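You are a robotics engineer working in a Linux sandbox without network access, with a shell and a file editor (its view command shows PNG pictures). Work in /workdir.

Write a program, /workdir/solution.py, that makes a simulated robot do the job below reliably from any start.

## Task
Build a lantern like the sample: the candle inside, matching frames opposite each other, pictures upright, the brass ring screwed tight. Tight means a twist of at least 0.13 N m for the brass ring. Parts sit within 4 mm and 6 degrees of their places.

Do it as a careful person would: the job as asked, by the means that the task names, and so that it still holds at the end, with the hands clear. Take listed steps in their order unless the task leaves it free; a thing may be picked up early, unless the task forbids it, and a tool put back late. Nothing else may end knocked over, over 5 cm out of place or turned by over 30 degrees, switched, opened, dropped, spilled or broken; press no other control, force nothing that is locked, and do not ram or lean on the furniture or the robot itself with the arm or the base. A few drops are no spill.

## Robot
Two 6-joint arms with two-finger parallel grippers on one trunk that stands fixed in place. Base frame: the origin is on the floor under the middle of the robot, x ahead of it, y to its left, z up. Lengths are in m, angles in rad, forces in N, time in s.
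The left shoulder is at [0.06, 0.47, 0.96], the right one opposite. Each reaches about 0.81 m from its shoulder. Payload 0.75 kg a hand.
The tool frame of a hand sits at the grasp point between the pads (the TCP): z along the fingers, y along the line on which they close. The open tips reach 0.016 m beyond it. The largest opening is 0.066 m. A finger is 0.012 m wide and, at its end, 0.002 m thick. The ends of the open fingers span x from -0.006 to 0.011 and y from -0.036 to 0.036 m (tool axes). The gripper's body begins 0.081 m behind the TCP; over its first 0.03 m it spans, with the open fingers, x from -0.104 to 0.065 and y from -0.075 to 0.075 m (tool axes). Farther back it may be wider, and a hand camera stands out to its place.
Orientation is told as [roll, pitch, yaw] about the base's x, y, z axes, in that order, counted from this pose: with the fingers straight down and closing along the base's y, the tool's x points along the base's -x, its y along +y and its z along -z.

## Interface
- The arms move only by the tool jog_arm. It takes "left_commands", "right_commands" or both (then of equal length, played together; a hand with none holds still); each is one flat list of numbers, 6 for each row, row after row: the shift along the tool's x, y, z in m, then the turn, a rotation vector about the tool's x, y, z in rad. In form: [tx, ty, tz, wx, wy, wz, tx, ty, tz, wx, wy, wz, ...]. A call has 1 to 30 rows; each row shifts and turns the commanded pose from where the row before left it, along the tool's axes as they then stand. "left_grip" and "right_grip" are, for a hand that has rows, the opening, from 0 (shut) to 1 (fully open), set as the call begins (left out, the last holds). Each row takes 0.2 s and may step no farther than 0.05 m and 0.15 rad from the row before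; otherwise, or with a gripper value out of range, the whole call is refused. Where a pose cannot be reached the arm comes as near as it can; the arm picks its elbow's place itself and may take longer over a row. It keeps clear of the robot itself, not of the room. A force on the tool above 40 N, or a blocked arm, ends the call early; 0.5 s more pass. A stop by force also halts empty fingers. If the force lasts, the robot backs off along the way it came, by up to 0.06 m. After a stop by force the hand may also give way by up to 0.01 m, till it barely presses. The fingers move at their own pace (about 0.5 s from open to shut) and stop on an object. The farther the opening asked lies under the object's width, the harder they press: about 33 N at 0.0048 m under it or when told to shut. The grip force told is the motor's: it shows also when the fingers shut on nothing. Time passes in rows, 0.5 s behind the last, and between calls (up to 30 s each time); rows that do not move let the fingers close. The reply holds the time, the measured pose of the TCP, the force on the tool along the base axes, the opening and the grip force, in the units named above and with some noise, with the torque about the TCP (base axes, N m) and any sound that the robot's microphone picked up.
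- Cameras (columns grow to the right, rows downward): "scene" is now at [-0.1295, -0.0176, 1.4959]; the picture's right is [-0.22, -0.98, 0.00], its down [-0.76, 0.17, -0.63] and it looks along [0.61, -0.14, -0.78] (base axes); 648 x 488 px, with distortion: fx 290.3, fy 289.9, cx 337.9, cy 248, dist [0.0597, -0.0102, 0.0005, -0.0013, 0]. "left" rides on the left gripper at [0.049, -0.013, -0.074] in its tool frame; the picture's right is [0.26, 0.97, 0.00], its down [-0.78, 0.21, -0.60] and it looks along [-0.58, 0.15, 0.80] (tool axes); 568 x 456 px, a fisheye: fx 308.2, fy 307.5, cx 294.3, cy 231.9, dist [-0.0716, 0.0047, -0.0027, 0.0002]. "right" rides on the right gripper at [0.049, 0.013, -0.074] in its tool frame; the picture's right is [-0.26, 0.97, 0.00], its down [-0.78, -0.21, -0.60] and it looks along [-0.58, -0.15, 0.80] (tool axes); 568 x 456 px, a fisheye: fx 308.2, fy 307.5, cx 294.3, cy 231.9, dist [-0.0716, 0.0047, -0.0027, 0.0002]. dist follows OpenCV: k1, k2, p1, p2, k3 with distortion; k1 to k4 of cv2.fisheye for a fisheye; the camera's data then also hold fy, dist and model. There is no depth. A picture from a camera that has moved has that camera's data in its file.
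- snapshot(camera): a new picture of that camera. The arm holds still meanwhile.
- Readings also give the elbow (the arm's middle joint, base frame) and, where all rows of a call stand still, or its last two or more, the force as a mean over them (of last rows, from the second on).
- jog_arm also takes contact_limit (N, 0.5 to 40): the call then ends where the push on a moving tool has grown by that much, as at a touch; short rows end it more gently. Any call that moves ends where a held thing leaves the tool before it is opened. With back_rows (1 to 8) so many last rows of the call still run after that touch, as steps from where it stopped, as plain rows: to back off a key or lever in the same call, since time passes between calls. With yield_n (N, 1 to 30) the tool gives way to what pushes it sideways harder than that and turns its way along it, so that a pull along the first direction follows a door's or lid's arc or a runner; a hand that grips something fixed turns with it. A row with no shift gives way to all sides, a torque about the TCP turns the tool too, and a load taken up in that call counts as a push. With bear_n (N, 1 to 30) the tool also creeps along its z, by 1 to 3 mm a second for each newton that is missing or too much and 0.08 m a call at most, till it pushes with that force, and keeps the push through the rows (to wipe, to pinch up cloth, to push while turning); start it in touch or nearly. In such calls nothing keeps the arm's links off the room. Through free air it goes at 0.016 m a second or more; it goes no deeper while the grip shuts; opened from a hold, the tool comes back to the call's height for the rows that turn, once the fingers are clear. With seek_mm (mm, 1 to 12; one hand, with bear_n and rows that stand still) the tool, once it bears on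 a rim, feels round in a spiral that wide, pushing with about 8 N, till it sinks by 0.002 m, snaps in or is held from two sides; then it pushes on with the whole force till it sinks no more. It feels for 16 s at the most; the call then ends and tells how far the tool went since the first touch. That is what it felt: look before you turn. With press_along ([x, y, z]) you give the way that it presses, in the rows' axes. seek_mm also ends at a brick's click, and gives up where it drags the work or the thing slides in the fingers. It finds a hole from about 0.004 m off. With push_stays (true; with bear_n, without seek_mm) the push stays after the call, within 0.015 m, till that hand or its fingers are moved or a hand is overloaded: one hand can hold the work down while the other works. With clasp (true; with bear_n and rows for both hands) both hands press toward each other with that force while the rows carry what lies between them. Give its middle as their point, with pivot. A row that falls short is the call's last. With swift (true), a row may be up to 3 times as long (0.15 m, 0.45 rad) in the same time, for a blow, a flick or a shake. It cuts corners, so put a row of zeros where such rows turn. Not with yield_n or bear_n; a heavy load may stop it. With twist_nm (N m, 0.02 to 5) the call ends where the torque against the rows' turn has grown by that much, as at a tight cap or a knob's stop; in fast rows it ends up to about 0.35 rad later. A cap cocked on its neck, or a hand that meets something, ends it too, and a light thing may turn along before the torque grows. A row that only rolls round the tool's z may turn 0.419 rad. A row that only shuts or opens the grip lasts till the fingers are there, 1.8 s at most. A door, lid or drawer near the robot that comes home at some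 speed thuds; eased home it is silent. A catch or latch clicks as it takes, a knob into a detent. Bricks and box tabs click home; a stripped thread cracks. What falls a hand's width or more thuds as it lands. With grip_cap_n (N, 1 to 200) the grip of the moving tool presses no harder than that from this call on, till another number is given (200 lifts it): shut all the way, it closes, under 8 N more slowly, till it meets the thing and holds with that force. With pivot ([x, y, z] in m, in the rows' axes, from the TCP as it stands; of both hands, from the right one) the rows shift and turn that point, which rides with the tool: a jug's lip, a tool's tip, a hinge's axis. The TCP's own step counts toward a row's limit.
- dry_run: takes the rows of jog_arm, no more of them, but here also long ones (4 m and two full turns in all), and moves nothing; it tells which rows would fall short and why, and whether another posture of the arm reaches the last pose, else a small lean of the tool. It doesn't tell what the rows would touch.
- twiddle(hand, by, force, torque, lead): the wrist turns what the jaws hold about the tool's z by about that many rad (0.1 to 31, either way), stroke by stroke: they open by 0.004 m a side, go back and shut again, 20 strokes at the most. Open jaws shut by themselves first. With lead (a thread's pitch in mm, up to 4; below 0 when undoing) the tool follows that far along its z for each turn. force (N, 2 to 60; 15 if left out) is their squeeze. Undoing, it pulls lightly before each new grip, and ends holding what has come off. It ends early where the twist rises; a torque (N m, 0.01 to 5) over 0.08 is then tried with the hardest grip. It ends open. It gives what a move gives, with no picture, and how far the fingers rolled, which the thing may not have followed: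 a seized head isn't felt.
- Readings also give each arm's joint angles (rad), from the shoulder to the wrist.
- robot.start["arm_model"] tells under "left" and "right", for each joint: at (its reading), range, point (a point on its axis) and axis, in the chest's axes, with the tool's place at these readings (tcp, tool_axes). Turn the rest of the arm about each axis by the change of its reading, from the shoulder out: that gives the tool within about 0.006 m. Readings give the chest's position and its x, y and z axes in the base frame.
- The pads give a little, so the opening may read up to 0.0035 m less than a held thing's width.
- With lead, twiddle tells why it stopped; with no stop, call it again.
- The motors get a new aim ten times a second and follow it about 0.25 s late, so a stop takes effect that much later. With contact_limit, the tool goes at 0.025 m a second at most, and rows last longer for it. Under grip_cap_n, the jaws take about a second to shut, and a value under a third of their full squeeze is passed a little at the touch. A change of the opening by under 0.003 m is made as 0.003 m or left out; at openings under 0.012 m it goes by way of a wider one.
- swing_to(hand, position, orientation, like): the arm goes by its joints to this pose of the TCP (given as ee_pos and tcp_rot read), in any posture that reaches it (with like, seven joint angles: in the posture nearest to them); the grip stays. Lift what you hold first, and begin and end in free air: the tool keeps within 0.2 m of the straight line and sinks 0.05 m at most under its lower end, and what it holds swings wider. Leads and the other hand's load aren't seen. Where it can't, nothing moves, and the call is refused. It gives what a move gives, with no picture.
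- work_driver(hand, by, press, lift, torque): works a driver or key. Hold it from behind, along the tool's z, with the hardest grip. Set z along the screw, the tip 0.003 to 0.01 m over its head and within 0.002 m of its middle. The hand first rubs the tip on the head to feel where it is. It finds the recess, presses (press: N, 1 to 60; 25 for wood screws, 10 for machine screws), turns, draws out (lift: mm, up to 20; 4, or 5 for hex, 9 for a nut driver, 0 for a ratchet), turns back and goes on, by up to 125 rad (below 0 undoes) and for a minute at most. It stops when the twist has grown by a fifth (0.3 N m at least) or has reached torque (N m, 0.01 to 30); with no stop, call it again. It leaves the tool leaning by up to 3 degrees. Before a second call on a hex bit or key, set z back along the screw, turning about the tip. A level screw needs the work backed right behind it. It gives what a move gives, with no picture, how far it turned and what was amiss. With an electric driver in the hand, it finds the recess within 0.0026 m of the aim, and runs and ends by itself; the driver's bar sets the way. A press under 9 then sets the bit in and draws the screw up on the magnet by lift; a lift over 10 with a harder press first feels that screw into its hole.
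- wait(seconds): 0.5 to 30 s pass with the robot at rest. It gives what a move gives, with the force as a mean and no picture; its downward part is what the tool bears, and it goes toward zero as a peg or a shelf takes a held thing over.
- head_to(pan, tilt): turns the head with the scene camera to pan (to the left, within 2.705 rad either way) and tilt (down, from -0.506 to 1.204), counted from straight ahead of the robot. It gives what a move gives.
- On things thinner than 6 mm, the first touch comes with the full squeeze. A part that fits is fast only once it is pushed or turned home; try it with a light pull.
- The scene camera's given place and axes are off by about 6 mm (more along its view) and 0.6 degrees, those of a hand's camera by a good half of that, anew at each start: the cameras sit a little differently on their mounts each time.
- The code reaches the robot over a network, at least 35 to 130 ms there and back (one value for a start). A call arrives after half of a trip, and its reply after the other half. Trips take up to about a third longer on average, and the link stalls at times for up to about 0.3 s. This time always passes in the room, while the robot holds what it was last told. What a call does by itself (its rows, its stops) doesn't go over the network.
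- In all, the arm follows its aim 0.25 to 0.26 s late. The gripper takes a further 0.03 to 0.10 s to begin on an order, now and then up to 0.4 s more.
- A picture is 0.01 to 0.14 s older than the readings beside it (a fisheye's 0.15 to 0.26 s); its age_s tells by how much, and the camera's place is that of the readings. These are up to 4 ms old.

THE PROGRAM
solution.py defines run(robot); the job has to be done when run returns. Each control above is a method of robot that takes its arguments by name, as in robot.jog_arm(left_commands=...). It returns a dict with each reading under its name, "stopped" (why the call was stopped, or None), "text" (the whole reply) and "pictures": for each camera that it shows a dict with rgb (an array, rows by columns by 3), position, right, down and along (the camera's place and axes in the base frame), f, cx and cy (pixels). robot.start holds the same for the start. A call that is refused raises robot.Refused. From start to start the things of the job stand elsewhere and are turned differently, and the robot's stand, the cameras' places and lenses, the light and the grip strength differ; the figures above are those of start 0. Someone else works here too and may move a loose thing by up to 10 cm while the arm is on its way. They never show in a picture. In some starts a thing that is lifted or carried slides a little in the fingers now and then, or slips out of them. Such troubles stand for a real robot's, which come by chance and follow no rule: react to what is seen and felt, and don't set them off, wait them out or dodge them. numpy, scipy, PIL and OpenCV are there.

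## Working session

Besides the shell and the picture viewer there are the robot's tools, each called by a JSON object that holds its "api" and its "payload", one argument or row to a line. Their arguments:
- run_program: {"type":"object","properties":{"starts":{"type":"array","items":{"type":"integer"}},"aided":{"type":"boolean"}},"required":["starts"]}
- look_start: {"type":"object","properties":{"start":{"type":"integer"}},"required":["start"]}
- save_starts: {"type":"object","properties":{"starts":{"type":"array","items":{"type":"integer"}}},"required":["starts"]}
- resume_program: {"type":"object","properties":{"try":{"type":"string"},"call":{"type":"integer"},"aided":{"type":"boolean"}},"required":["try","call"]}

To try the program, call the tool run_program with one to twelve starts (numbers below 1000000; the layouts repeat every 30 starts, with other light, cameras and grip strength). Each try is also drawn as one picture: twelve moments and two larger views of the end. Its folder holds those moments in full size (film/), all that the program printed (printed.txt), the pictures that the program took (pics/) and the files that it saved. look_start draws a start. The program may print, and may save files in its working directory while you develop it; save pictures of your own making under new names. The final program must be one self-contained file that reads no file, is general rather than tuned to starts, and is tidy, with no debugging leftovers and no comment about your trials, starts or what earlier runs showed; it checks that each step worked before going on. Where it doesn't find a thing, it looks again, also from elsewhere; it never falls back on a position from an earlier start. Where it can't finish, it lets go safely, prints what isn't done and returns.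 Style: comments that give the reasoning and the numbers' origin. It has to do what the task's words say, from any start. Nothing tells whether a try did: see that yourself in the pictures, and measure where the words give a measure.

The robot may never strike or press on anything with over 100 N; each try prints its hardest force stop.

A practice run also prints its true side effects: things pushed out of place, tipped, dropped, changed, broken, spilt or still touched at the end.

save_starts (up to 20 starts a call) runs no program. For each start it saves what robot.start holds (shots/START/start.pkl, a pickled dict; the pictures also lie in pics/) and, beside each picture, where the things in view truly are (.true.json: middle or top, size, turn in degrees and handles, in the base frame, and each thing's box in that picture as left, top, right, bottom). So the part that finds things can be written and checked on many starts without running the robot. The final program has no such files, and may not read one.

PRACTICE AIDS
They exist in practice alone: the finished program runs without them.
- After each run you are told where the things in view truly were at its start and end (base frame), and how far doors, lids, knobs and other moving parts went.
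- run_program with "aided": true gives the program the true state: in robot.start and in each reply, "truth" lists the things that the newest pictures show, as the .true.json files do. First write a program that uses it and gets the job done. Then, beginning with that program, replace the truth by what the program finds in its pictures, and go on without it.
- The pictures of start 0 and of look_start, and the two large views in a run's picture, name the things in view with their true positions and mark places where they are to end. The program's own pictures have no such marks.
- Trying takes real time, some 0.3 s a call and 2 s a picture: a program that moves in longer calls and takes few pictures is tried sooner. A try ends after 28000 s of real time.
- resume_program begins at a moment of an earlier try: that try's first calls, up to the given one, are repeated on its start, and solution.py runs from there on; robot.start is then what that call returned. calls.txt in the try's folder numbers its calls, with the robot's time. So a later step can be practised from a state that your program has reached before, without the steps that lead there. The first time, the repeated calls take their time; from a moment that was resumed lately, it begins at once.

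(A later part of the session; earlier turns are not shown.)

```bash
cd /workdir && cat src/f_cell.py && cat tmp/v3.py && cat src/d_vision.py
```

```text
# ---------------------------------------------------- getting about, looking
TRAVEL_GAP = 0.025      # a travelling tool strays by up to 15 mm
BACK = shift(z=-0.05)   # from a grip to where the fingers are clear of it
# The robot's own stand, with the mast of the head.
PLATFORM = Body('platform', Shape().solid(box(0.3, 1.2, 0.7, 0.835, 0.025))
                .solid(box(0.14, 0.1, 0.835, 1.5, -0.19)), np.eye(4))


class Cell:
    """The two arms and what is known of the things on the table."""

    def __init__(self, robot):
        self.link = Link(robot)
        self.left, self.right = self.link.arms
        self.survey = Survey(self.link.arms)
        self.things = []
        self.zones = [PLATFORM]     # room to keep out of, which hides nothing

    def other(self, arm):
        return self.right if arm is self.left else self.left

    def rest(self, *but):
        """All things but some and their riders."""
        but = [body for thing in but if thing for body in (thing, *thing.riders)]
        return [thing for thing in self.things if thing not in but]

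    def obstacles(self, arm):
        other = self.other(arm)
        return (self.rest(arm.load, other.load) + other.bodies(other.goal)
                + self.zones)

    @staticmethod
    def room(arm, T, obstacles, width=None):
        """The least gap between an arm, at a pose, and its surroundings."""
        bodies = arm.bodies(T, width)
        return min([body.gap(thing) for body in bodies for thing in obstacles]
                   + [(carry(body.T, body.shape.dots)[:, 2] - TABLE).min()
                      for body in bodies])

    def route(self, arm, start, goal):
        """The simplest way from start to goal that keeps its distance:
        straight, over the top, or round one side. Near an end that is itself
        close to something, it may only draw away."""
        obstacles = self.obstacles(arm)
        ends = [(T[:3, 3], self.room(arm, T, obstacles)) for T in (start, goal)]
        across = np.cross(Z, level(heading(goal[:3, 3] - start[:3, 3])))
        ways = [[goal]]
        for aside in (0, 0.06, -0.06, 0.12, -0.12):
            for z in max(start[2, 3], goal[2, 3]) + np.arange(0, 0.25, 0.03):
                a, b = (arm.raised(T, z - T[2, 3]) for T in (start, goal))
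                bend = [arm.raised(shift(*aside * across) @ T, 0) for T in (a, b)]
                ways.append([a, *(bend if aside else []), b, goal])
        for gap, some in ((TRAVEL_GAP, ways[:10]), (0.6 * TRAVEL_GAP, ways)):
            for way in some:
                poses = arm.path(start, way)
                if poses and all(
                        self.room(arm, T, obstacles) > min([gap] + [
                            room - 2 * MM + 0.1 * norm(T[:3, 3] - place)
                            for place, room in ends]) for T in poses):
                    return way
        return None

    def travel(self, arm, goal):
        """Go by a free way; a hand that is hemmed in first rises straight."""
        for _ in range(7):
            way = self.route(arm, arm.goal, goal)
            if way:
                arm.trim[:] = 0
                return arm.move(*way)
            NOTE('hemmed in')
            arm.move(arm.raised(arm.goal, 0.03), step=0.012)
        raise Trouble(f'the {arm.hand} arm finds no free way')

    @staticmethod
    def home(arm):
        """Where an arm waits, above and beside the work."""
        side = np.sign(arm.shoulder[1])
        return pointing((0.3, 0.34 * side, 1.08), -0.5 * side, 0)

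    def face(self, arm, target, distance, azimuth, slant, roll=0, keep_off=()):
        """Bring a camera to look at a point from about that distance, towards
        that azimuth and slanted that much from the plumb. The point then shows
        over the gap between the fingers, 16 degrees off their line; the camera
        sits 7 degrees to one side of that gap. Open jaws hide least."""
        obstacles = self.obstacles(arm)
        changes = itertools.product(range(14), range(-8, 15), range(-4, 5))
        for farther, flatter, round_ in sorted(
                changes, key=lambda c: c[0] + abs(c[1]) + 2 * abs(c[2])):
            angle = np.clip(slant + 3 * DEG * flatter, 0, 80 * DEG)
            way = azimuth + 10 * DEG * round_
            T = (pointing((0, 0, 0), way, angle) @ turn(roll * Z)
                 @ turn(16 * DEG * Y) @ turn(-7 * DEG * np.sign(arm.mount[1, 3]) * X))
            sight = level(way) * np.sin(angle) - Z * np.cos(angle)
            T[:3, 3] = (target - (distance + 0.015 * farther) * sight
                        - T[:3, :3] @ arm.mount[:3, 3])
            if (arm.reaches(T, 0.015)
                    and self.room(arm, T, obstacles) > TRAVEL_GAP
                    and all(body.gap(kept) > 2 * TRAVEL_GAP
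                            for body in arm.bodies(T) for kept in keep_off)):
                self.travel(arm, T)
                if not arm.load and arm.width < OPENING - 3 * MM:
                    arm.grip(OPENING)
                return
        raise Trouble(f'the {arm.hand} arm finds no place to look from')

    def snapshot(self, arm, camera_doubt=SURVEYED_CAMERA):
        """A View from where the hand is. A picture is up to 0.26 s old, so
        the arm rests first."""
        self.link.call('wait', seconds=0.5)
        picture = self.link.call('snapshot', camera=arm.hand)['pictures']
        view = View(picture[arm.hand], arm.tool() @ arm.mount, camera_doubt)
        fingers = Body('fingers', finger_shape(arm.width + 2 * MM), arm.tool())
        other = self.other(arm)
        view.near = other.bodies(other.tool(), other.width + 2 * MM)
        if arm.load:
            view.near.append(fingers)
            arm.load.T = arm.tool() @ arm.hold
        else:
            view.blank(fingers.shape, fingers.T)
        return view

    def easiest(self, arm, thing, poses, grip, width, gap, lift, askew=0):
        """Of a thing's poses, the one that bends the wrist least in a grip (a
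        tool pose in the thing's axes). Jaws so wide must keep a gap to all
        else, and be able to lift it so far; past 5 cm they may turn it askew."""
        obstacles = self.rest(thing) + self.zones
        for pose in sorted(poses, key=lambda T: norm(arm.ik(T @ grip)[[3, 5]])):
            T = pose @ grip
            if (all(arm.reaches(U, 8 * MM)
                    for U in (T, T @ BACK, shift(z=min(lift, 0.05)) @ T))
                    and any(arm.reaches(U @ grip, 8 * MM) for U in
                            spun(shift(z=lift) @ pose, (-askew, askew)))
                    and all(self.room(arm, U, obstacles, width) > gap
                            for U in (T, T @ BACK))):
                return pose
        return None

    def grasp_for(self, arms, thing, grips, starts, ends, width, lift, askew=0):
        """The first grip with which an arm can take a thing in one of the
        poses `starts` and set it down in one of the `ends`. Returns the arm,
        the grip and these two poses. At need the fingers may brush past what
        stands next to it."""
        for gap, grip, arm in itertools.product((4 * MM, -2 * MM), grips, arms):
            start = self.easiest(arm, thing, starts, grip, width, gap, 0.02)
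            if start is not None:
                end = self.easiest(arm, thing, ends, grip, width, 4 * MM, lift,
                                   askew)
                if end is not None:
                    return arm, grip, start, end
        raise Trouble(f'no hand can get at the {thing.name}')
# views of sights with the fitted outline (belief after the sight)
exec(open('/workdir/dev/off.py').read())
run=sys.argv[1]; link,L=load(run); rows=[]
for c in map(int,sys.argv[2:]):
    B,part,seat=scene_at(L,c); own,side=pair(link,L,None,c)
    if part is not None:
        part.T=own.st['tool']@L[c][3][L[c-3][1]['camera']]['hold']
    bodies=[b for b in (part,seat) if b is not None]
    foot=(part or seat).T[:3,3]
    ims=[draw(v,bodies,seat.riders,scale=1.0,gamma=.8)[28:428,34:534] for v in (own,side)]
    rows.append(np.hstack(ims+[crop_at(side,foot,50,4)]))
cv2.imwrite('/workdir/tmp/a.png',np.vstack(rows))

# ------------------------------------------------------------------ seeing

def soft(x):
    return 0.5 + 0.5 * np.tanh(x)


class View:
    """A hand camera's picture, with the pose that it was taken from."""

    def __init__(self, picture, T, doubt):
        self.T, self.doubt = T, doubt
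        self.focal = np.array([picture['f'], picture['fy']], np.float32)
        self.centre = np.array([picture['cx'], picture['cy']], np.float32)
        self.lens = [float(k) for k in picture['dist']]
        self.rgb = cv2.GaussianBlur(picture['rgb'].astype(np.float32) + 6,
                                    (0, 0), 0.6)
        rows, columns = np.indices(self.rgb.shape[:2])
        # The fisheye's picture ends in a circle of some 290 px.
        self.free = (np.hypot(columns - self.centre[0], rows - self.centre[1])
                     < 280).astype(np.uint8)
        self.free[:4] = self.free[-4:] = self.free[:, :4] = self.free[:, -4:] = 0
        self.near = []          # bodies that hide things from this camera
        self.likes, self.maps = {}, {}

    def project(self, P):
        """Pixels of points in the camera's axes (OpenCV's fisheye model)."""
        r = np.hypot(P[..., 0], P[..., 1]) + 1e-9
        angle = np.minimum(np.arctan2(r, P[..., 2]), 1.5)
        a2, k = angle * angle, self.lens
        bent = angle * (1 + a2 * (k[0] + a2 * (k[1] + a2 * (k[2] + a2 * k[3]))))
        return P[..., :2] * (bent / r)[..., None] * self.focal + self.centre

    def index(self, pixels):
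        high, wide = self.free.shape
        return ((pixels[..., 1] + 0.5).astype(np.int32).clip(0, high - 1),
                (pixels[..., 0] + 0.5).astype(np.int32).clip(0, wide - 1))

    def blank(self, shape, T):
        """Leave out the part of the picture that a shape covers."""
        for corners in shape.corners:
            P = carry(inv(self.T) @ T, corners)
            P = np.vstack([(P[:, None] * s + P * (1 - s)).reshape(-1, 3)
                           for s in (0.15, 0.3, 0.5)])
            P = P[P[:, 2] > 0.3 * norm(P)]
            if len(P):
                outline = cv2.convexHull(self.project(P).astype(np.int32))
                cv2.fillConvexPoly(self.free, outline, 0)
                cv2.polylines(self.free, [outline], True, 0, 9)

    def like(self, colour):
        """How much each pixel looks like a colour, from 0 to 1. Ratios of the
        channels are used, since light and exposure vary; the limits lie
        midway between the parts' colours and those of their surroundings."""
        if colour not in self.likes:
            r, g, b = cv2.split(cv2.log(self.rgb))
            rg, gb = r - g, g - b
            if colour == 'red':
                like = soft((rg - 0.62) / 0.2)
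            elif colour == 'green':
                like = soft((-rg - 0.2) / 0.15)
            elif colour == 'brass':
                like = soft((gb - rg - 0.32) / 0.1) * soft((0.4 - abs(rg - 0.25)) / 0.1)
            elif colour == 'yellow':    # brass that mirrors the red roof
                like = soft((gb - 0.35) / 0.1)
            elif colour == 'white':
                like = soft((0.3 - abs(rg + gb)) / 0.12) * soft((g - 4) / 0.3)
            elif colour == 'cream':
                like = (soft((0.3 - abs(rg + gb)) / 0.08)
                        * soft((g - cv2.blur(g, (61, 61)) - 0.15) / 0.1))
            elif colour == 'tan':
                like = soft((0.14 - abs(gb - 0.33)) / 0.05) * soft((0.3 - rg) / 0.06)
            else:       # the base's wood, which is brighter than its holes
                like = (soft((rg + gb - 0.35) / 0.15) * soft((0.7 - rg) / 0.15)
                        * soft((r - cv2.blur(r, (13, 13))) / 0.06 + 0.5))
            self.likes[colour] = like.astype(np.float32)
        return self.likes[colour]

    def spots(self, colour, height):
        """The places, at a height, of the largest patches of a colour."""
        patches = cv2.morphologyEx((self.like(colour) > 0.5) * self.free,
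                                   cv2.MORPH_CLOSE, np.ones((7, 7)))
        _, _, sizes, middles = cv2.connectedComponentsWithStats(patches)
        found = []
        for k in np.argsort(-sizes[1:, 4])[:6] + 1:
            ray = self.T[:3, :3] @ np.r_[cv2.fisheye.undistortPoints(
                ((middles[k] - self.centre) / self.focal)[None, None],
                np.eye(3), np.array(self.lens)).ravel(), 1]
            if sizes[k, 4] > 30 and ray[2] < 0:
                found.append(self.T[:3, 3] + ray * (height - self.T[2, 3]) / ray[2])
        return found

    def edge_maps(self, colour):
        """For 12 outward directions, how near each pixel is to such an edge
        of that colour. They serve the coarse search."""
        if colour not in self.maps:
            like, size = self.like(colour), self.free.shape[::-1]
            smooth = cv2.GaussianBlur(self.rgb, (0, 0), 0.8)
            bright = smooth.mean(axis=2) + 20
            dx = cv2.Sobel(smooth, cv2.CV_32F, 1, 0) / 4
            dy = cv2.Sobel(smooth, cv2.CV_32F, 0, 1) / 4
            maps = []
            for angle in np.arange(12) * np.pi / 6:
                c, s = float(np.cos(angle)), float(np.sin(angle))
                across = cv2.transform(abs(dx * c + dy * s)
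                                       - 0.6 * abs(dy * c - dx * s),
                                       np.ones((1, 3)) / 2)
                inner, outer = [cv2.warpAffine(
                    like, np.array([[1, 0, k * c], [0, 1, k * s]]), size)
                    for k in (2, -2)]
                weight = edge_weight(across.clip(0) / bright, inner, outer)
                weight = cv2.dilate(weight * self.free, np.ones((3, 3)))
                maps.append(cv2.GaussianBlur(weight, (0, 0), 1.5))
            self.maps[colour] = np.array(maps)
        return self.maps[colour]

    def outline(self, shape, T, others=(), every=1):
        """The edge points of a shape that should show from here: their places
        in its own axes, pixels, outward normals in the picture and colours."""
        points = shape.points[::every]
        P, along, first, second = (points[:, k:k + 3] for k in (0, 3, 6, 9))
        radius = points[:, 12:]
        eye = carry(inv(T), self.T[:3, 3])
        sight = unit(eye - P)
        facing = np.column_stack([(first * sight).sum(1),
                                  (second * sight).sum(1)])
        # Outward is away from the face that is turned most to the camera,
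        # and always away from a top face.
        own = (facing[:, 0] > facing[:, 1]) | ((first[:, 2] > 0.99)
                                               & (facing[:, 0] > 0.1))
        out = np.where(own[:, None], second, first)
        out -= (out * first).sum(1)[:, None] * first * own[:, None]
        out -= (out * second).sum(1)[:, None] * second * ~own[:, None]
        side = unit(np.cross(along, sight))
        slope = radius / norm(eye - P)[:, None]
        P = P + radius * (side * np.sqrt(1 - slope ** 2) + sight * slope)
        out = np.where(radius != 0, side * np.sign(radius), out)
        # A crease between two faces in view stands out only if it is sharp,
        # and if neither face is seen at a graze.
        crease = (facing.min(1) > 0.1) & ((first * second).sum(1) < 0.3)
        shown = np.where(radius[:, 0] != 0, abs((along * sight).sum(1)) < 0.96,
                         crease | ((facing.max(1) > 0) & (facing.min(1) < 0)))
        shown &= ~hidden(shape, eye, P)
        for other in (*others, *self.near):
            to_other = inv(other.T) @ T
            shown &= ~hidden(other.shape, carry(to_other, eye),
                             carry(to_other, P))
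        to_camera = inv(self.T) @ T
        pixels, ahead, beside = (self.project(carry(to_camera, P + 1e-4 * d))
                                 for d in (0, along, out))
        normals = unit(ahead - pixels)[:, ::-1] * [-1, 1]
        normals *= np.sign(((beside - pixels) * normals).sum(1))[:, None]
        colours = np.array(shape.colours[::every])
        # Points crowd on an edge that is seen end on, and then count less:
        # one that has 4 px to itself, at a pitch of 4 mm, counts as 1.
        shares = (norm(ahead - pixels) * 10).clip(0, 1.5)
        return [a[shown] for a in (P, pixels, normals, colours, shares)]

    def edges_across(self, pixels, normals, colours, reach):
        """Where edges cross each normal within reach (px), and their worth."""
        steps = np.arange(-reach - 2, reach + 2.1, 0.5)
        line = pixels[:, None] + normals[:, None] * steps[:, None]
        sideways = normals[:, None, ::-1] * [-1.3, 1.3]

        def sample(picture):
            return sum(cv2.remap(picture, (line + k * sideways).astype(np.float32),
                                 None, cv2.INTER_CUBIC) for k in (-1, 0, 1)) / 3

        rgb, like = sample(self.rgb), np.zeros(line.shape[:2])
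        for colour in set(colours):
            like[colours == colour] = sample(self.like(colour))[colours == colour]
        rise = norm(rgb[:, 4:] - rgb[:, :-4])
        before, peak, after = rise[:, 1:-3], rise[:, 2:-2], rise[:, 3:-1]
        at = steps[4:-4] + 0.25 * (before - after) / np.minimum(
            before - 2 * peak + after, -1e-6)
        worth = edge_weight(peak / (rgb[:, 4:-4].mean(axis=2) + 20),
                            like[:, :-8], like[:, 8:])
        worth *= ((peak >= before) & (peak > after)
                  & self.free[self.index(line[:, 4:-4])].astype(bool))
        return at.clip(-reach - 1, reach + 1), worth.clip(0)


def edge_weight(contrast, inner, outer):
    """An edge counts if it stands out of the grain and has the part's colour
    inside, and the more if it has another colour outside."""
    square = contrast * contrast
    return square / (square + 0.012) * inner * (1 - 0.6 * outer)


def hidden(shape, eye, points):
    """Which points lie behind one of a shape's solids, seen from the eye."""
    result = np.zeros(len(points), bool)
    for planes in shape.solids:
        start = planes[:, :3] @ eye + planes[:, 3] + 0.3 * MM
        rate = (points - eye) @ planes[:, :3].T + 1e-12
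        s = -start / rate
        result |= (np.where(rate < 0, s, 0).max(1).clip(0)
                   < np.where(rate > 0, s, 1).min(1).clip(None, 1))
    return result


def sliding(P, gradients):
    """How pixels move along their normals with a twist of the points."""
    return np.hstack([gradients, np.cross(P, gradients)])


def fit(views, bodies, others=(), reaches=(6, 3, 2, 2)):
    """Move bodies and cameras, within their doubts, till the bodies' edges lie
    on the pictures' edges. Each point is drawn to all edges near it, by their
    worth, and "near" shrinks round by round, so that a wrong edge next to the
    right one does no harm. A last unknown takes up the 0.3 px by which blur
    shifts all edges in or out. Returns the covariance of the twists."""
    movers = list(bodies) + list(views)
    starts = [mover.T for mover in movers]
    prior = 1 / np.concatenate([mover.doubt for mover in movers] + [[0.3]]) ** 2
    for reach in reaches:
        blocks, masked = [], np.zeros(len(bodies))
        for v, view in enumerate(views, len(bodies)):
            for b, body in enumerate(bodies):
                rest = [o for o in (*bodies, *others) if o is not body]
                found = view.outline(body.shape, body.T, rest)
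                free = view.free[view.index(found[1])] > 0
                masked[b] += (~free).sum()
                if not free.any():
                    continue
                P, pixels, normals, colours, shares = (a[free] for a in found)
                to_camera = inv(view.T) @ body.T
                C = carry(to_camera, P)
                G = np.column_stack([((view.project(C + d) - pixels) * normals)
                                     .sum(1) / 1e-6 for d in np.eye(3) * 1e-6])
                J = np.zeros((len(P), len(prior)))
                J[:, -1] = 1
                J[:, 6 * b:6 * b + 6] = sliding(P, G @ to_camera[:3, :3])
                J[:, 6 * v:6 * v + 6] = -sliding(C, G)
                blocks.append((J, np.full(len(P), b), shares, *view.edges_across(
                    pixels, normals, colours, reach)))
        if not blocks:
            for body in bodies:
                body.support = 0
            return np.diag(1 / prior[:-1])
        J, owner, shares, at, worth = (np.concatenate(a) for a in zip(*blocks))
        done = np.concatenate([twist_of(inv(start) @ mover.T)
                               for start, mover in zip(starts, movers)] + [[0]])
        x = np.zeros(len(prior))
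        for near in np.geomspace(reach / 2, max(reach / 5, 0.6), 8):
            pull = worth * np.exp(-0.5 * ((at - (J @ x)[:, None]) / near) ** 2)
            total = pull.sum(1) + 1e-9
            weight = shares * total / (total + 0.15) / max(near, 1)
            H = J.T @ (J * weight[:, None]) + np.diag(prior)
            x = np.linalg.solve(
                H, J.T @ (weight * (pull * at).sum(1) / total) - prior * done)
        for mover, six in zip(movers, x[:-1].reshape(-1, 6)):
            mover.T = mover.T @ twist(six)
    for b, body in enumerate(bodies):
        # A few points fit anywhere, so those out of view count a little too.
        mine = shares * (owner == b)
        body.support = (mine @ (total / 0.2).clip(0, 1)
                        / (mine.sum() + 0.15 * masked[b] + 15))
    return np.linalg.inv(H)[:-1, :-1]


def scan(views, shape, poses, span, others=(), count=4):
    """The likeliest places of a shape that has one of the poses, shifted on
    the table by up to span."""
    step = 0.01 * norm(poses[0][:3, 3] - views[0].T[:3, 3])     # about 3 px
    tile = min(span, 0.04)
    ticks = np.arange(-tile, tile + step / 2, step)
    grid = np.array([(x, y, 0) for x in ticks for y in ticks])
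    tiles = int(np.ceil(span / tile - 0.01))
    middles = (2 * np.arange(tiles) - tiles + 1) * tile
    every = len(shape.points) // 250 + 1
    found = []
    for x, y, pose in itertools.product(middles, middles, poses):
        T = shift(x, y) @ pose
        score, shown = np.zeros(len(grid)), np.zeros(len(grid))
        for view in views:
            P, _, normals, colours, _ = view.outline(shape, T, others, every)
            index = view.index(view.project(
                carry(inv(view.T) @ T, P).astype(np.float32)[:, None]
                + (grid @ view.T[:3, :3]).astype(np.float32)))
            way = np.round(heading(normals.T) * 6 / np.pi).astype(int) % 12
            for colour in set(colours):
                mine = colours == colour
                score += view.edge_maps(colour)[
                    way[mine, None], index[0][mine], index[1][mine]].sum(0)
            shown += 0.7 * view.free[index].sum(0) + 0.3 * len(P)
        score /= shown + 30
        found.append((score.max(), shift(*grid[score.argmax()]) @ T))
    best = []
    for _, T in sorted(found, key=lambda f: -f[0]):
        if len(best) < count and all(
                norm(twist_of(inv(B) @ T) * [1, 1, 1, 0.03, 0.03, 0.03]) > 0.012
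                for B in best):
            best.append(T)
    return best


def find(views, body, span, poses=None, others=()):
    """Scan for a body round its pose, or round some other poses, fit the
    likeliest places and keep the best. Returns the fit's covariance."""
    cameras = [view.T for view in views]
    trials = []
    poses = poses or [body.T]
    for T in scan(views, body.shape, poses, span, others) if span else poses:
        body.T = T
        cov = fit(views, [body], others)
        trials.append((body.support, body.T, cov, [view.T for view in views]))
        for view, T in zip(views, cameras):
            view.T = T
    body.support, body.T, cov, cameras = max(trials, key=lambda t: t[0])
    for view, T in zip(views, cameras):
        view.T = T
    return cov
```

```bash
cd /workdir && python3 tmp/v3.py 022_start105 714; grep -n "watch\|TROUBLE" runs/022_start105/notes.txt | tail -20; grep -n "watch\|TROUBLE" runs/022_start113/notes.txt | tail -12
```

```text
39:[96] watch False
54:[141] watch False
195:[349] TROUBLE the right arm was stopped on its way
234:[415] watch False
249:[449] watch False
264:[483] watch False
279:[517] watch False
294:[551] watch (20, 315, 63)
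320:[621] watch (-10, 300, 57)
337:[665] watch (-13, 345, 51)
354:[709] watch (40, 285, 66)
355:[714] TROUBLE the base is not where it was
358:[726] watch (40, 285, 66)
359:[731] TROUBLE the base is not where it was
362:[743] watch (40, 285, 66)
363:[748] TROUBLE the base is not where it was
366:[760] watch (40, 285, 66)
367:[765] TROUBLE the base is not where it was
370:[777] watch (40, 285, 66)
371:[782] TROUBLE the base is not where it was
259:[466] watch False
274:[500] watch False
289:[534] watch (20, 285, 69)
290:[539] TROUBLE the base is not where it was
293:[551] watch (20, 285, 69)
294:[556] TROUBLE the base is not where it was
297:[568] watch (20, 285, 69)
298:[573] TROUBLE the base is not where it was
301:[585] watch (20, 285, 69)
302:[590] TROUBLE the base is not where it was
305:[602] watch (20, 285, 69)
306:[607] TROUBLE the base is not where it wasTraceback (most recent call last):
  File "/workdir/tmp/v3.py", line 5, in <module>
    B,part,seat=scene_at(L,c); own,side=pair(link,L,None,c)
                ~~~~~~~~^^^^^
  File "<string>", line 79, in scene_at
  File "<string>", line 56, in state
KeyError: 'things'
```

```bash
cd /workdir && cat dev/off.py && cat dev/dbg.py && cat dev/e12.py && cat src/b_arm.py
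```

```text
# offline helpers: loads the production code
import glob, pickle, sys, time, json
sys.path.insert(0,'/workdir/dev')
for f in sorted(glob.glob('/workdir/src/[a-z]_*.py')): exec(compile(open(f).read(), f, 'exec'))
from mont import mont
np.set_printoptions(precision=2, suppress=True, linewidth=170)
class Fake:
    def __init__(s, st): s.start=st
def load(run):
    st,L=pickle.load(open(f'/workdir/runs/{run}/log.pkl','rb')); return Link(Fake(st)),L
def draw(view, bodies, others=(), scale=2, crop=None, gamma=1):
    im=(255*((view.rgb-6).clip(0,255)/255)**gamma).astype(np.uint8)[...,::-1].copy()
    e=cv2.morphologyEx(view.free,cv2.MORPH_GRADIENT,np.ones((2,2)))>0; im[e]=(255,0,255)
    im=cv2.resize(im,None,fx=scale,fy=scale,interpolation=cv2.INTER_CUBIC); U=[]
    for b in bodies:
        P,u,n,c,_=view.outline(b.shape,b.T,[o for o in (*bodies,*others) if o is not b]); U.append(u)
        for p in u: cv2.circle(im,tuple(int(v) for v in ((p+.5)*scale-.5)*16),int(max(10,5*scale)),(255,255,0),-1,cv2.LINE_AA,4)
    if crop:
        U=np.vstack(U); c=((U.min(0)+U.max(0))/2*scale).astype(int); h=crop//2
        im=cv2.copyMakeBorder(im,crop,crop,crop,crop,0); c=c.clip(0,int(568*scale))+crop; im=im[c[1]-h:c[1]+h,c[0]-h:c[0]+h]
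    return im
def truth_of(s):
    th={}
    for c in ['scene','left','right']:
        for t in json.load(open(f'/workdir/shots/{s%30}/pics/000_{c}.true.json'))['things']: th[(t['name'],tuple(t.get('centre',())))]=t
    return list(th.values())
def one(s,name): return [t for t in truth_of(s) if t['name']==name][0]
def mkview(arm,p,dbt=None,width=.066):
    q=arm.ik(camera_pose(p)@inv(arm.told_mount)); T=arm.fk(q+arm.offsets)
    v=View(p,T@arm.mount,SURVEYED_CAMERA if dbt is None else dbt); v.blank(finger_shape(width),T); v.q=q; v.tool=T
    return v
def calib008(s,verbose=False):
    link,L=load(f'008_start{s}'); t=one(s,'lantern base'); sv=Survey(link.arms)
    b=Body('base',BASE,standing([*t['centre'][:2],TABLE],t['yaw']*DEG),FIXED); V={}
    for h in ('right','left'):
        pics=[r['pictures'][h] for n,k,r,_ in L if n=='snapshot' and k['camera']==h]; arm=link.arms[h=='right']
        for p in pics[1:8]:
            v=mkview(arm,p,RAW_CAMERA); T0=v.T; cov=find([v],b,.04,np.array([-5,0,5])*DEG)
            if not sv.places: sv.new_place(b.T)
            t0=time.time(); sv.add(arm,v.q,inv(b.T)@v.T,cov[6:,6:]); b.T=sv.base()
            if verbose: print(h,f'{time.time()-t0:.2f}s',(b.T[:2,3]-t['centre'][:2])*1e3,np.sqrt(np.diag(cov))[6:]*1e3)
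        V[h]=[mkview(arm,p) for p in pics]
    return link,L,sv,V
def views_of(run):
    """every picture of a run as a View, with the calibration of the run's end"""
    link,L=load(run); V=[]
    for i,(n,k,r,st) in enumerate(L):
        if n=='snapshot' and k['camera']!='scene':
            h=k['camera']; arm=link.arms[h=='right']; e=L[-1][3][h]; arm.offsets,arm.mount=e['off'],e['mount']
            T=arm.fk(st[h]['q']+arm.offsets); v=View(r['pictures'][h],T@arm.mount,SURVEYED_CAMERA); v.blank(finger_shape(st[h]['width']),T); v.tool=T; v.hand=h; v.call=i+1; v.q=st[h]['q']; v.T0=v.T.copy(); v.st=st; V.append(v)
    return link,L,V
def TT(t,z): return standing([*t['centre'][:2],z],t['yaw']*DEG)
def shapes(): return {'base':BASE,'post':POST,'white frame':FRAMES['white'],'green frame':FRAMES['green'],'candle':CANDLE,'roof':ROOF,'ring':RING,'board':BOARD,'sample':SAMPLE}
def state(L,call):
    """the bodies as believed at a snapshot call (1-based)"""
    return [Body(n,shapes()[n],T.copy()) for n,T,h in L[call-1][3]['things']]
def next_state(L,call):
    for i in range(call,len(L)):
        if L[i][0]=='snapshot' and 'things' in L[i][3]: return state(L,i+1)
def tru(L,call,name): return [t for t in L[call-1][2].get('truth',[]) if name in t['name']]
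def crop_at(view,p,half=60,scale=4,im=None):
    u=view.project(carry(inv(view.T),p)[None])[0]
    if im is None: im=cv2.resize((view.rgb-6).clip(0,255).astype(np.uint8)[...,::-1],None,fx=scale,fy=scale,interpolation=cv2.INTER_CUBIC)
    h=half*scale; im=cv2.copyMakeBorder(im,2*h,2*h,2*h,2*h,0); c=(u*scale).astype(int)+2*h
    return im[c[1]-h:c[1]+h,c[0]-h:c[0]+h]
def pair(link,L,V,call):
    """own and side views of a sight whose side snapshot is this call, as the program had them"""
    out=[]
    for c,dbt in ((call-2,FIXED),(call,OTHER_CAMERA)):
        n,k,r,st=L[c-1]; h=k['camera']; e=st[h]; o=st['left' if h=='right' else 'right']
        v=View(r['pictures'][h],e['tool']@e['mount'],dbt); f=Body('fingers',finger_shape(e['width']+2*MM),e['tool'])
        oa=link.arms[h!='right']; oa.load=None; v.near=oa.bodies(o['tool'],o['width']+2*MM)
        if any(h in t[2] for t in st['things']): v.near.append(f)
        else: v.blank(f.shape,f.T)
        v.st=e; out.append(v)
    return out
def scene_at(L,call):
    """bodies, held part and its seat (with riders) at a sight"""
    B=state(L,call); th=L[call-1][3]['things']; k=[i for i,t in enumerate(th) if t[2]]
    part=B[k[0]] if k else None; get=lambda n:[b for b in B if b.name==n][0]
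    if part and part.name=='ring': return B,part,get('roof')
    base=get('base'); base.riders=[b for b in B if b not in (base,part) and b.name not in ('ring','roof') and norm((inv(base.T)@b.T)[:2,3])<.08]
    if part and part.name=='roof': ring=get('ring'); ring.T=standing(carry(part.T,CAP_TOP*Z),heading(ring.T[:,0])); part.riders=[ring]
    return B,part,base

# ---- development logging (not part of the final program)
import pickle, time
np.set_printoptions(precision=2, suppress=True, linewidth=170)
LOG = []
CELL = []
_init = Cell.__init__
def _init2(self, robot): _init(self, robot); CELL.append(self)
Cell.__init__ = _init2
_notes = open('notes.txt', 'w')
def NOTE(*a):
    print(f'[{len(LOG)}]', *a, file=_notes, flush=True)
_call = Link.call
def _logged(self, name, **k):
    r = _call(self, name, **k)
    st = {a.hand: dict(q=a.q.copy(), aim=a.aim.copy(), goal=a.goal.copy(), tool=a.tool(), hold=a.hold.copy(), off=a.offsets.copy(), mount=a.mount.copy(), width=a.width, trim=a.trim.copy(), way=a.way.copy()) for a in self.arms}
    if name == 'snapshot' and CELL: st['things'] = [(t.name, t.T.copy(), [a.hand for a in self.arms if a.load is t]) for t in CELL[0].things]
    LOG.append((name, k, r, st))
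    if r.get('stopped') or 'out of reach' in r['text'] or 'sound' in r['text'] or 'heard' in r['text']:
        NOTE('  !!', name, [l for l in r['text'].split('\n') if not l.startswith(('left_', 'right_', 'chest', 'head', 'time'))])
    return r
Link.call = _logged
def save_log(robot):
    pickle.dump((robot.start, LOG), open('log.pkl', 'wb'))
_travel = Cell.travel
def _travel_logged(self, arm, goal):
    try: _travel(self, arm, goal)
    except Trouble:
        obs = self.obstacles(arm)
        def worst(T):
            g, a, b = min((b.gap(o), b.name, o.name) for b in arm.bodies(T) for o in obs); return f'{g*1e3:.0f}:{a}-{b}'
        NOTE('no way', arm.hand, arm.goal[:3, 3], arm.ik(arm.goal), worst(arm.goal), '->', goal[:3, 3], arm.ik(goal), worst(goal))
        for z in max(arm.goal[2, 3], goal[2, 3]) + np.array([0, .06, .12]):
            way = [arm.raised(T, z - T[2, 3]) for T in (arm.goal, goal)]
            P = arm.path(arm.goal, way + [goal])
            NOTE('   ', P and [worst(T) for T in P][::2])
        raise
Cell.travel = _travel_logged
_run = run
def run(robot):
    try: _run(robot)
    finally: save_log(robot)

# -------------------------------------------------------------------- arms
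# Link lengths and joint ranges as robot.start["arm_model"] gives them.
ELBOW = np.array([0.0595, 0.0, 0.3])
FOREARM = 0.3
WRIST_TO_TCP = 0.1998
JOINT_LOW = np.array([-3.054, -1.815, 0.035, -3.054, -1.833, -3.054])
JOINT_HIGH = np.array([3.054, 1.222, 3.107, 3.054, 2.199, 3.054])
STRETCH = 0.598        # shoulder to wrist; the elbow is straight at 0.606
OPENING = 0.066
PADS_AT = 0.007        # the pads' middle, beyond the TCP
STIFFNESS = np.array([300, 265, 227, 100, 100, 100])    # N m a radian
STRIDE = 0.025         # of a row in free air


class Arm:
    """One arm, moved in true coordinates.

    Two things lie between a command and the true tool: the dead band of each
    joint, which shows in the readings, and an offset of each joint, which
    shows only in pictures (see Survey). Both are taken out here.
    """

    def __init__(self, link, hand):
        self.link, self.hand = link, hand
        side = 1 if hand == 'left' else -1
        self.shoulder = np.array([0.06, 0.47 * side, 0.9601])
        self.sense = np.array([-side, 1, 1, -side, 1, -side])
        self.offsets = np.zeros(6)
        self.read(link.robot.start)
        picture = link.robot.start['pictures'][hand]
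        self.told_mount = inv(self.fk(self.q)) @ camera_pose(picture)
        self.mount = self.told_mount.copy()
        self.load = None                # the Body in the jaws,
        self.hold = np.eye(4)           # its pose in the tool frame,
        self.grasp = np.eye(4)          # the grip that was meant,
        self.held_width = 0.0           # and the opening that it gave
        self.stopped = False            # whether the command may be astray
        self.resume(self.fk(self.q))

    def resume(self, command):
        """Take up from a commanded pose that the robot has set itself."""
        self.command, self.goal = command, self.tool()
        self.aim = self.q.copy()        # the joint readings that are meant
        self.trim = np.zeros(6)         # what feedback has added to them
        self.push = np.zeros(6)         # and what makes the tool press
        self.way = np.zeros(6)          # the edge of its band a joint is at

    def elbow(self, q):
        return (shift(*self.shoulder) @ turn(q[0] * Z) @ turn(q[1] * Y)
                @ shift(*ELBOW) @ turn(q[2] * Y))

    def fk(self, q):
        return (self.elbow(q) @ shift(z=FOREARM) @ turn(q[3] * Z)
                @ turn(q[4] * Y) @ turn(q[5] * Z) @ shift(z=WRIST_TO_TCP))

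    def jacobian(self, q, tip=np.eye(4)):
        back = inv(self.fk(q) @ tip)
        return np.column_stack([twist_of(back @ self.fk(q + d) @ tip) / 1e-6
                                for d in np.eye(6) * 1e-6])

    def wrist(self, T):
        return T[:3, 3] - WRIST_TO_TCP * T[:3, 2]

    def stretch(self, T):
        return norm(self.wrist(T) - self.shoulder)

    def ik(self, T):
        """Joint angles with the elbow up and the wrist bent down."""
        w = self.wrist(T) - self.shoulder
        upper = norm(ELBOW)
        cosine = (w @ w - upper ** 2 - FOREARM ** 2) / (2 * upper * FOREARM)
        bend = np.arccos(np.clip(cosine, -1, 1))
        crank = np.arctan2(ELBOW[0], ELBOW[2])
        rise = np.arctan2(norm(w[:2]), w[2]) - np.arctan2(
            FOREARM * np.sin(bend), upper + FOREARM * np.cos(bend))
        M = (turn(heading(w) * Z) @ turn((rise + bend) * Y)).T @ T
        return np.array([heading(w), rise - crank, bend + crank,
                         np.arctan2(M[1, 2], M[0, 2]),
                         np.arccos(np.clip(M[2, 2], -1, 1)),
                         np.arctan2(M[2, 1], -M[2, 0])])

    def reaches(self, T, spare=0.0):
        """Whether a true pose is in reach, with some metres to spare, and
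        clear of the arm's own foot, its stops and the straight wrist."""
        q = self.ik(T) - self.offsets
        margin = 0.05 + 5 * spare
        return (self.stretch(T) < STRETCH - spare
                and norm(T[:2, 3] - self.shoulder[:2]) > 0.2
                and 0.42 < q[2] < 2.65 - margin
                and q[4] > 0.15 + margin and abs(q[3]) < 2.0
                and (q > JOINT_LOW + margin).all()
                and (q < JOINT_HIGH - margin).all())

    def read(self, reply):
        # Angles are told to 0.1 degree but the TCP's place to 0.1 mm, so the
        # joints are mended to agree with that place.
        q = np.delete(reply[self.hand + '_joint angles'], 2) * self.sense
        T = self.fk(q)
        J = self.jacobian(q)[:3]
        off = T[:3, :3].T @ (reply[self.hand + '_ee_pos'] - T[:3, 3])
        self.q = q + J.T @ np.linalg.solve(J @ J.T + 0.005 * np.eye(3), off)
        self.width = reply[self.hand + '_gripper_width']
        self.squeeze = reply[self.hand + '_finger_force']
        self.force = np.array(reply[self.hand + '_ft_force'])
        self.torque = np.array(reply[self.hand + '_ft_torque'])

    def dropped(self):
        """Whether the jaws have shut further on what they should hold."""
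        return self.load is not None and self.width < self.held_width - 3 * MM

    def tool(self):
        return self.fk(self.q + self.offsets)

    def bodies(self, T, width=None):
        """The hand and the forearm with the tool at a pose: with the jaws
        open so wide, or else as they are and with their load."""
        bodies = [Body('hand', hand_shape(round(width or self.width, 3)), T),
                  Body('forearm', FOREARM_SHAPE, self.elbow(self.ik(T)))]
        if self.load and not width:
            bodies.append(Body('load', self.load.shape, T @ self.hold))
        return bodies

    def raised(self, T, rise):
        """The pose so much higher, drawn in if that is out of reach."""
        T = shift(z=rise) @ T
        w = self.wrist(T) - self.shoulder
        limit = np.sqrt(max((STRETCH - 5 * MM) ** 2 - w[2] ** 2, 0.01))
        return shift(*w[:2] * min(limit / norm(w[:2]) - 1, 0)) @ T

    def swing(self, T):
        """Go by the joints. This also ties the command to a known pose."""
        rpy = Rotation.from_matrix(T[:3, :3] @ np.diag([-1, 1, -1]))
        self.link.call('swing_to', hand=self.hand, position=T[:3, 3].tolist(),
                       orientation=rpy.as_euler('xyz').tolist(),
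                       like=np.insert(self.ik(T) * self.sense, 2, 0).tolist())
        self.resume(T)
        self.stopped = False

    def line(self, start, goal, step):
        """Poses from start to goal, or None if one is out of reach. The wrist
        goes straight, since that line never leaves the ball of reach."""
        spin = twist_of(inv(start) @ goal)[3:]
        length = norm(goal[:3, 3] - start[:3, 3])
        a, b = self.wrist(start), self.wrist(goal)
        spins = [spin]
        if norm(spin) > 1.5:            # the wrist's stop may be in the way
            spins.append(spin - 2 * np.pi * unit(spin))
        for spin in spins:
            count = int(np.ceil(max(length, norm(spin) / 4, 1e-6) / step))
            poses = []
            for s in np.arange(1, count + 1) / count:
                T = start @ turn(s * spin)
                T[:3, 3] = a + s * (b - a) + WRIST_TO_TCP * T[:3, 2]
                poses.append(T)
            joints = np.array([self.ik(T) for T in [start] + poses])
            if (abs(np.diff(joints, axis=0)).max() < 0.7
                    and all(self.reaches(T, -3 * MM) for T in poses[1:])
                    and self.reaches(goal, -3 * MM)):
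                return poses
        return None

    def play(self, commands, **options):
        """Send commanded poses as rows; True if they all ran."""
        rows = []
        for T in commands:
            six = twist_of(inv(self.command) @ T)
            count = int(max(norm(six[:3]) / 0.048, norm(six[3:]) / 0.14)) + 1
            start = self.command
            for s in np.arange(1, count + 1) / count:
                ahead = start @ twist(s * six)
                rows.append(twist_of(inv(self.command) @ ahead))
                self.command = ahead
        for first in range(0, len(rows), 30):
            options[self.hand + '_commands'] = np.ravel(
                rows[first:first + 30]).tolist()
            reply = self.link.call('jog_arm', **options)
            if reply['stopped'] or 'out of reach' in reply['text']:
                self.resume(self.fk(self.q))
                self.stopped = True
                return False
        return True

    def band(self, q):
        """Friction leaves each joint anywhere in a band beside its command.
        These are the bands' middles and half widths (rad), fitted to logged
        moves. The shoulder's grows with the lever of the arm's weight."""
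        T = self.fk(q)
        middle = (0.35 * self.elbow(q)[:3, 3] + 0.4 * self.wrist(T)
                  + 0.25 * T[:3, 3])
        lever = (middle - self.shoulder) @ level(q[0])
        return (np.array([0.8, 4 + 50 * lever, 6.5, 0, 0.5, 0]) * 1e-3,
                np.array([2.3, 6 + 35 * lever, 7, 2.5, 2.5, 2.5]) * 1e-3)

    def drive(self, aims, rest, **options):
        """Take the joints through a list of readings, then rest for some
        rows. The command of a joint that reverses jumps across its band."""
        commands = []
        for aim in aims:
            moving = abs(aim - self.aim) > 4e-4
            way = np.where(moving, np.sign(aim - self.aim), self.way)
            middle, half = self.band(aim)
            if not commands and (way != self.way).any():
                commands.append(self.fk(self.aim - middle + way * half))
            self.way, self.aim = way, np.where(moving, aim, self.aim)
            commands.append(self.fk(self.aim - middle + way * half))
        if not self.play(commands + commands[-1:] * rest, **options):
            raise Trouble(f'the {self.hand} arm was stopped on its way')

    def path(self, start, goals, step=STRIDE):
        """Poses through the goals, with a halt at each corner, which the
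        lagging arm would cut otherwise."""
        poses = []
        for a, b in zip([start, *goals], goals):
            leg = self.line(a, b, step)
            if leg is None:
                return None
            poses += [a] + leg
        return poses

    def move(self, *goals, step=STRIDE, rest=0, **options):
        """Go through true poses, by so many metres a row. A goal beyond a
        contact is a gentle push, of about 0.4 N a millimetre."""
        poses = self.path(self.goal, goals, step)
        if poses is None:
            raise Trouble(f'a pose is out of reach of the {self.hand} arm')
        self.goal = poses[-1]
        extra = self.trim + self.push - self.offsets
        self.drive([self.ik(T) + extra for T in poses[1:]], rest, **options)

    def miss(self, tip=np.eye(4)):
        """The twist from a point that rides with the tool to its goal."""
        return twist_of(inv(self.tool() @ tip) @ self.goal @ tip)

    def learn(self, gain, tip=np.eye(4)):
        """Trim the next moves by a share of what the last one has missed.
        Errors that hardly move the point are scatter, and are left."""
        weight = np.array([1, 1, 1, 0.1, 0.1, 0.1])
        J = weight[:, None] * self.jacobian(self.q, tip)
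        self.trim += np.linalg.solve(J.T @ J + 6e-4 * np.eye(6),
                                     J.T @ (weight * gain * self.miss(tip)))

    def glide(self, goals, tip=np.eye(4)):
        """Come down through goals in a row, in free air. The joints then
        keep their ways, so that their misses stay alike and can be trimmed
        away, down to the 0.5 mm by which each row scatters."""
        for goal in goals:
            self.move(goal, step=0.008, rest=1)
            # A stretched arm misses its height by up to 9 mm.
            if (self.tool() - goal)[2, 3] > 14 * MM:
                raise Trouble(f'the {self.hand} hand has met something')
            self.learn(0.5, tip)

    def press(self, force):
        """Bear straight down on what the tool touches, from now on. A lower
        goal would also shove it outward, by 0.6 mm a millimetre; so each
        joint is set back by just the torque that this force asks of it."""
        J = self.jacobian(self.q)[:3]
        self.push = -force * self.tool()[2, :3] @ J / STIFFNESS
        self.move(self.goal, rest=2)

    def relax(self):
        """Stop pushing, and stay where the tool has got to. The slight rise
        turns the shoulder's friction round, so that the hand is easy to lift."""
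        self.goal = self.tool()
        self.trim[:] = self.push[:] = 0
        self.move(shift(z=0.5 * MM) @ self.goal, rest=1)

    def jiggle(self):
        """Shake the load by some 2 mm and 1 degree, with the waist and the
        wrist. The other joints hold still, and so keep up their push."""
        beats = np.sin(np.outer(np.arange(1, 17), [1, 0, 0, 0, 2, 3]) * np.pi / 8)
        self.drive(self.aim + beats * [0.003, 0, 0, 0, 0.005, 0.02], 1)

    def roll(self, angle):
        """Turn the last joint alone, so that the others keep up their push."""
        self.goal = self.goal @ turn(angle * Z)
        self.drive([self.aim + angle * np.eye(6)[5]], 0)

    def grip(self, width):
        """Set the jaws' opening (m); 0 shuts them on what is between."""
        self.play([self.command], grip_cap_n=200,
                  **{self.hand + '_grip': float(min(width / OPENING, 1))})


def camera_pose(picture):
    T = frame(picture['position'], picture['right'], picture['down'],
              picture['along'])
    return twist(twist_of(T))


class Link:
    """The robot, with the arms' readings kept up to date."""

    def __init__(self, robot):
        self.robot = robot
        self.arms = [Arm(self, 'left'), Arm(self, 'right')]

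    def call(self, name, **arguments):
        try:
            reply = getattr(self.robot, name)(**arguments)
        except self.robot.Refused as refusal:
            raise Trouble(f'{name} was refused: {refusal}') from None
        if 'left_ee_pos' in reply:
            for arm in self.arms:
                arm.read(reply)
        return reply
```

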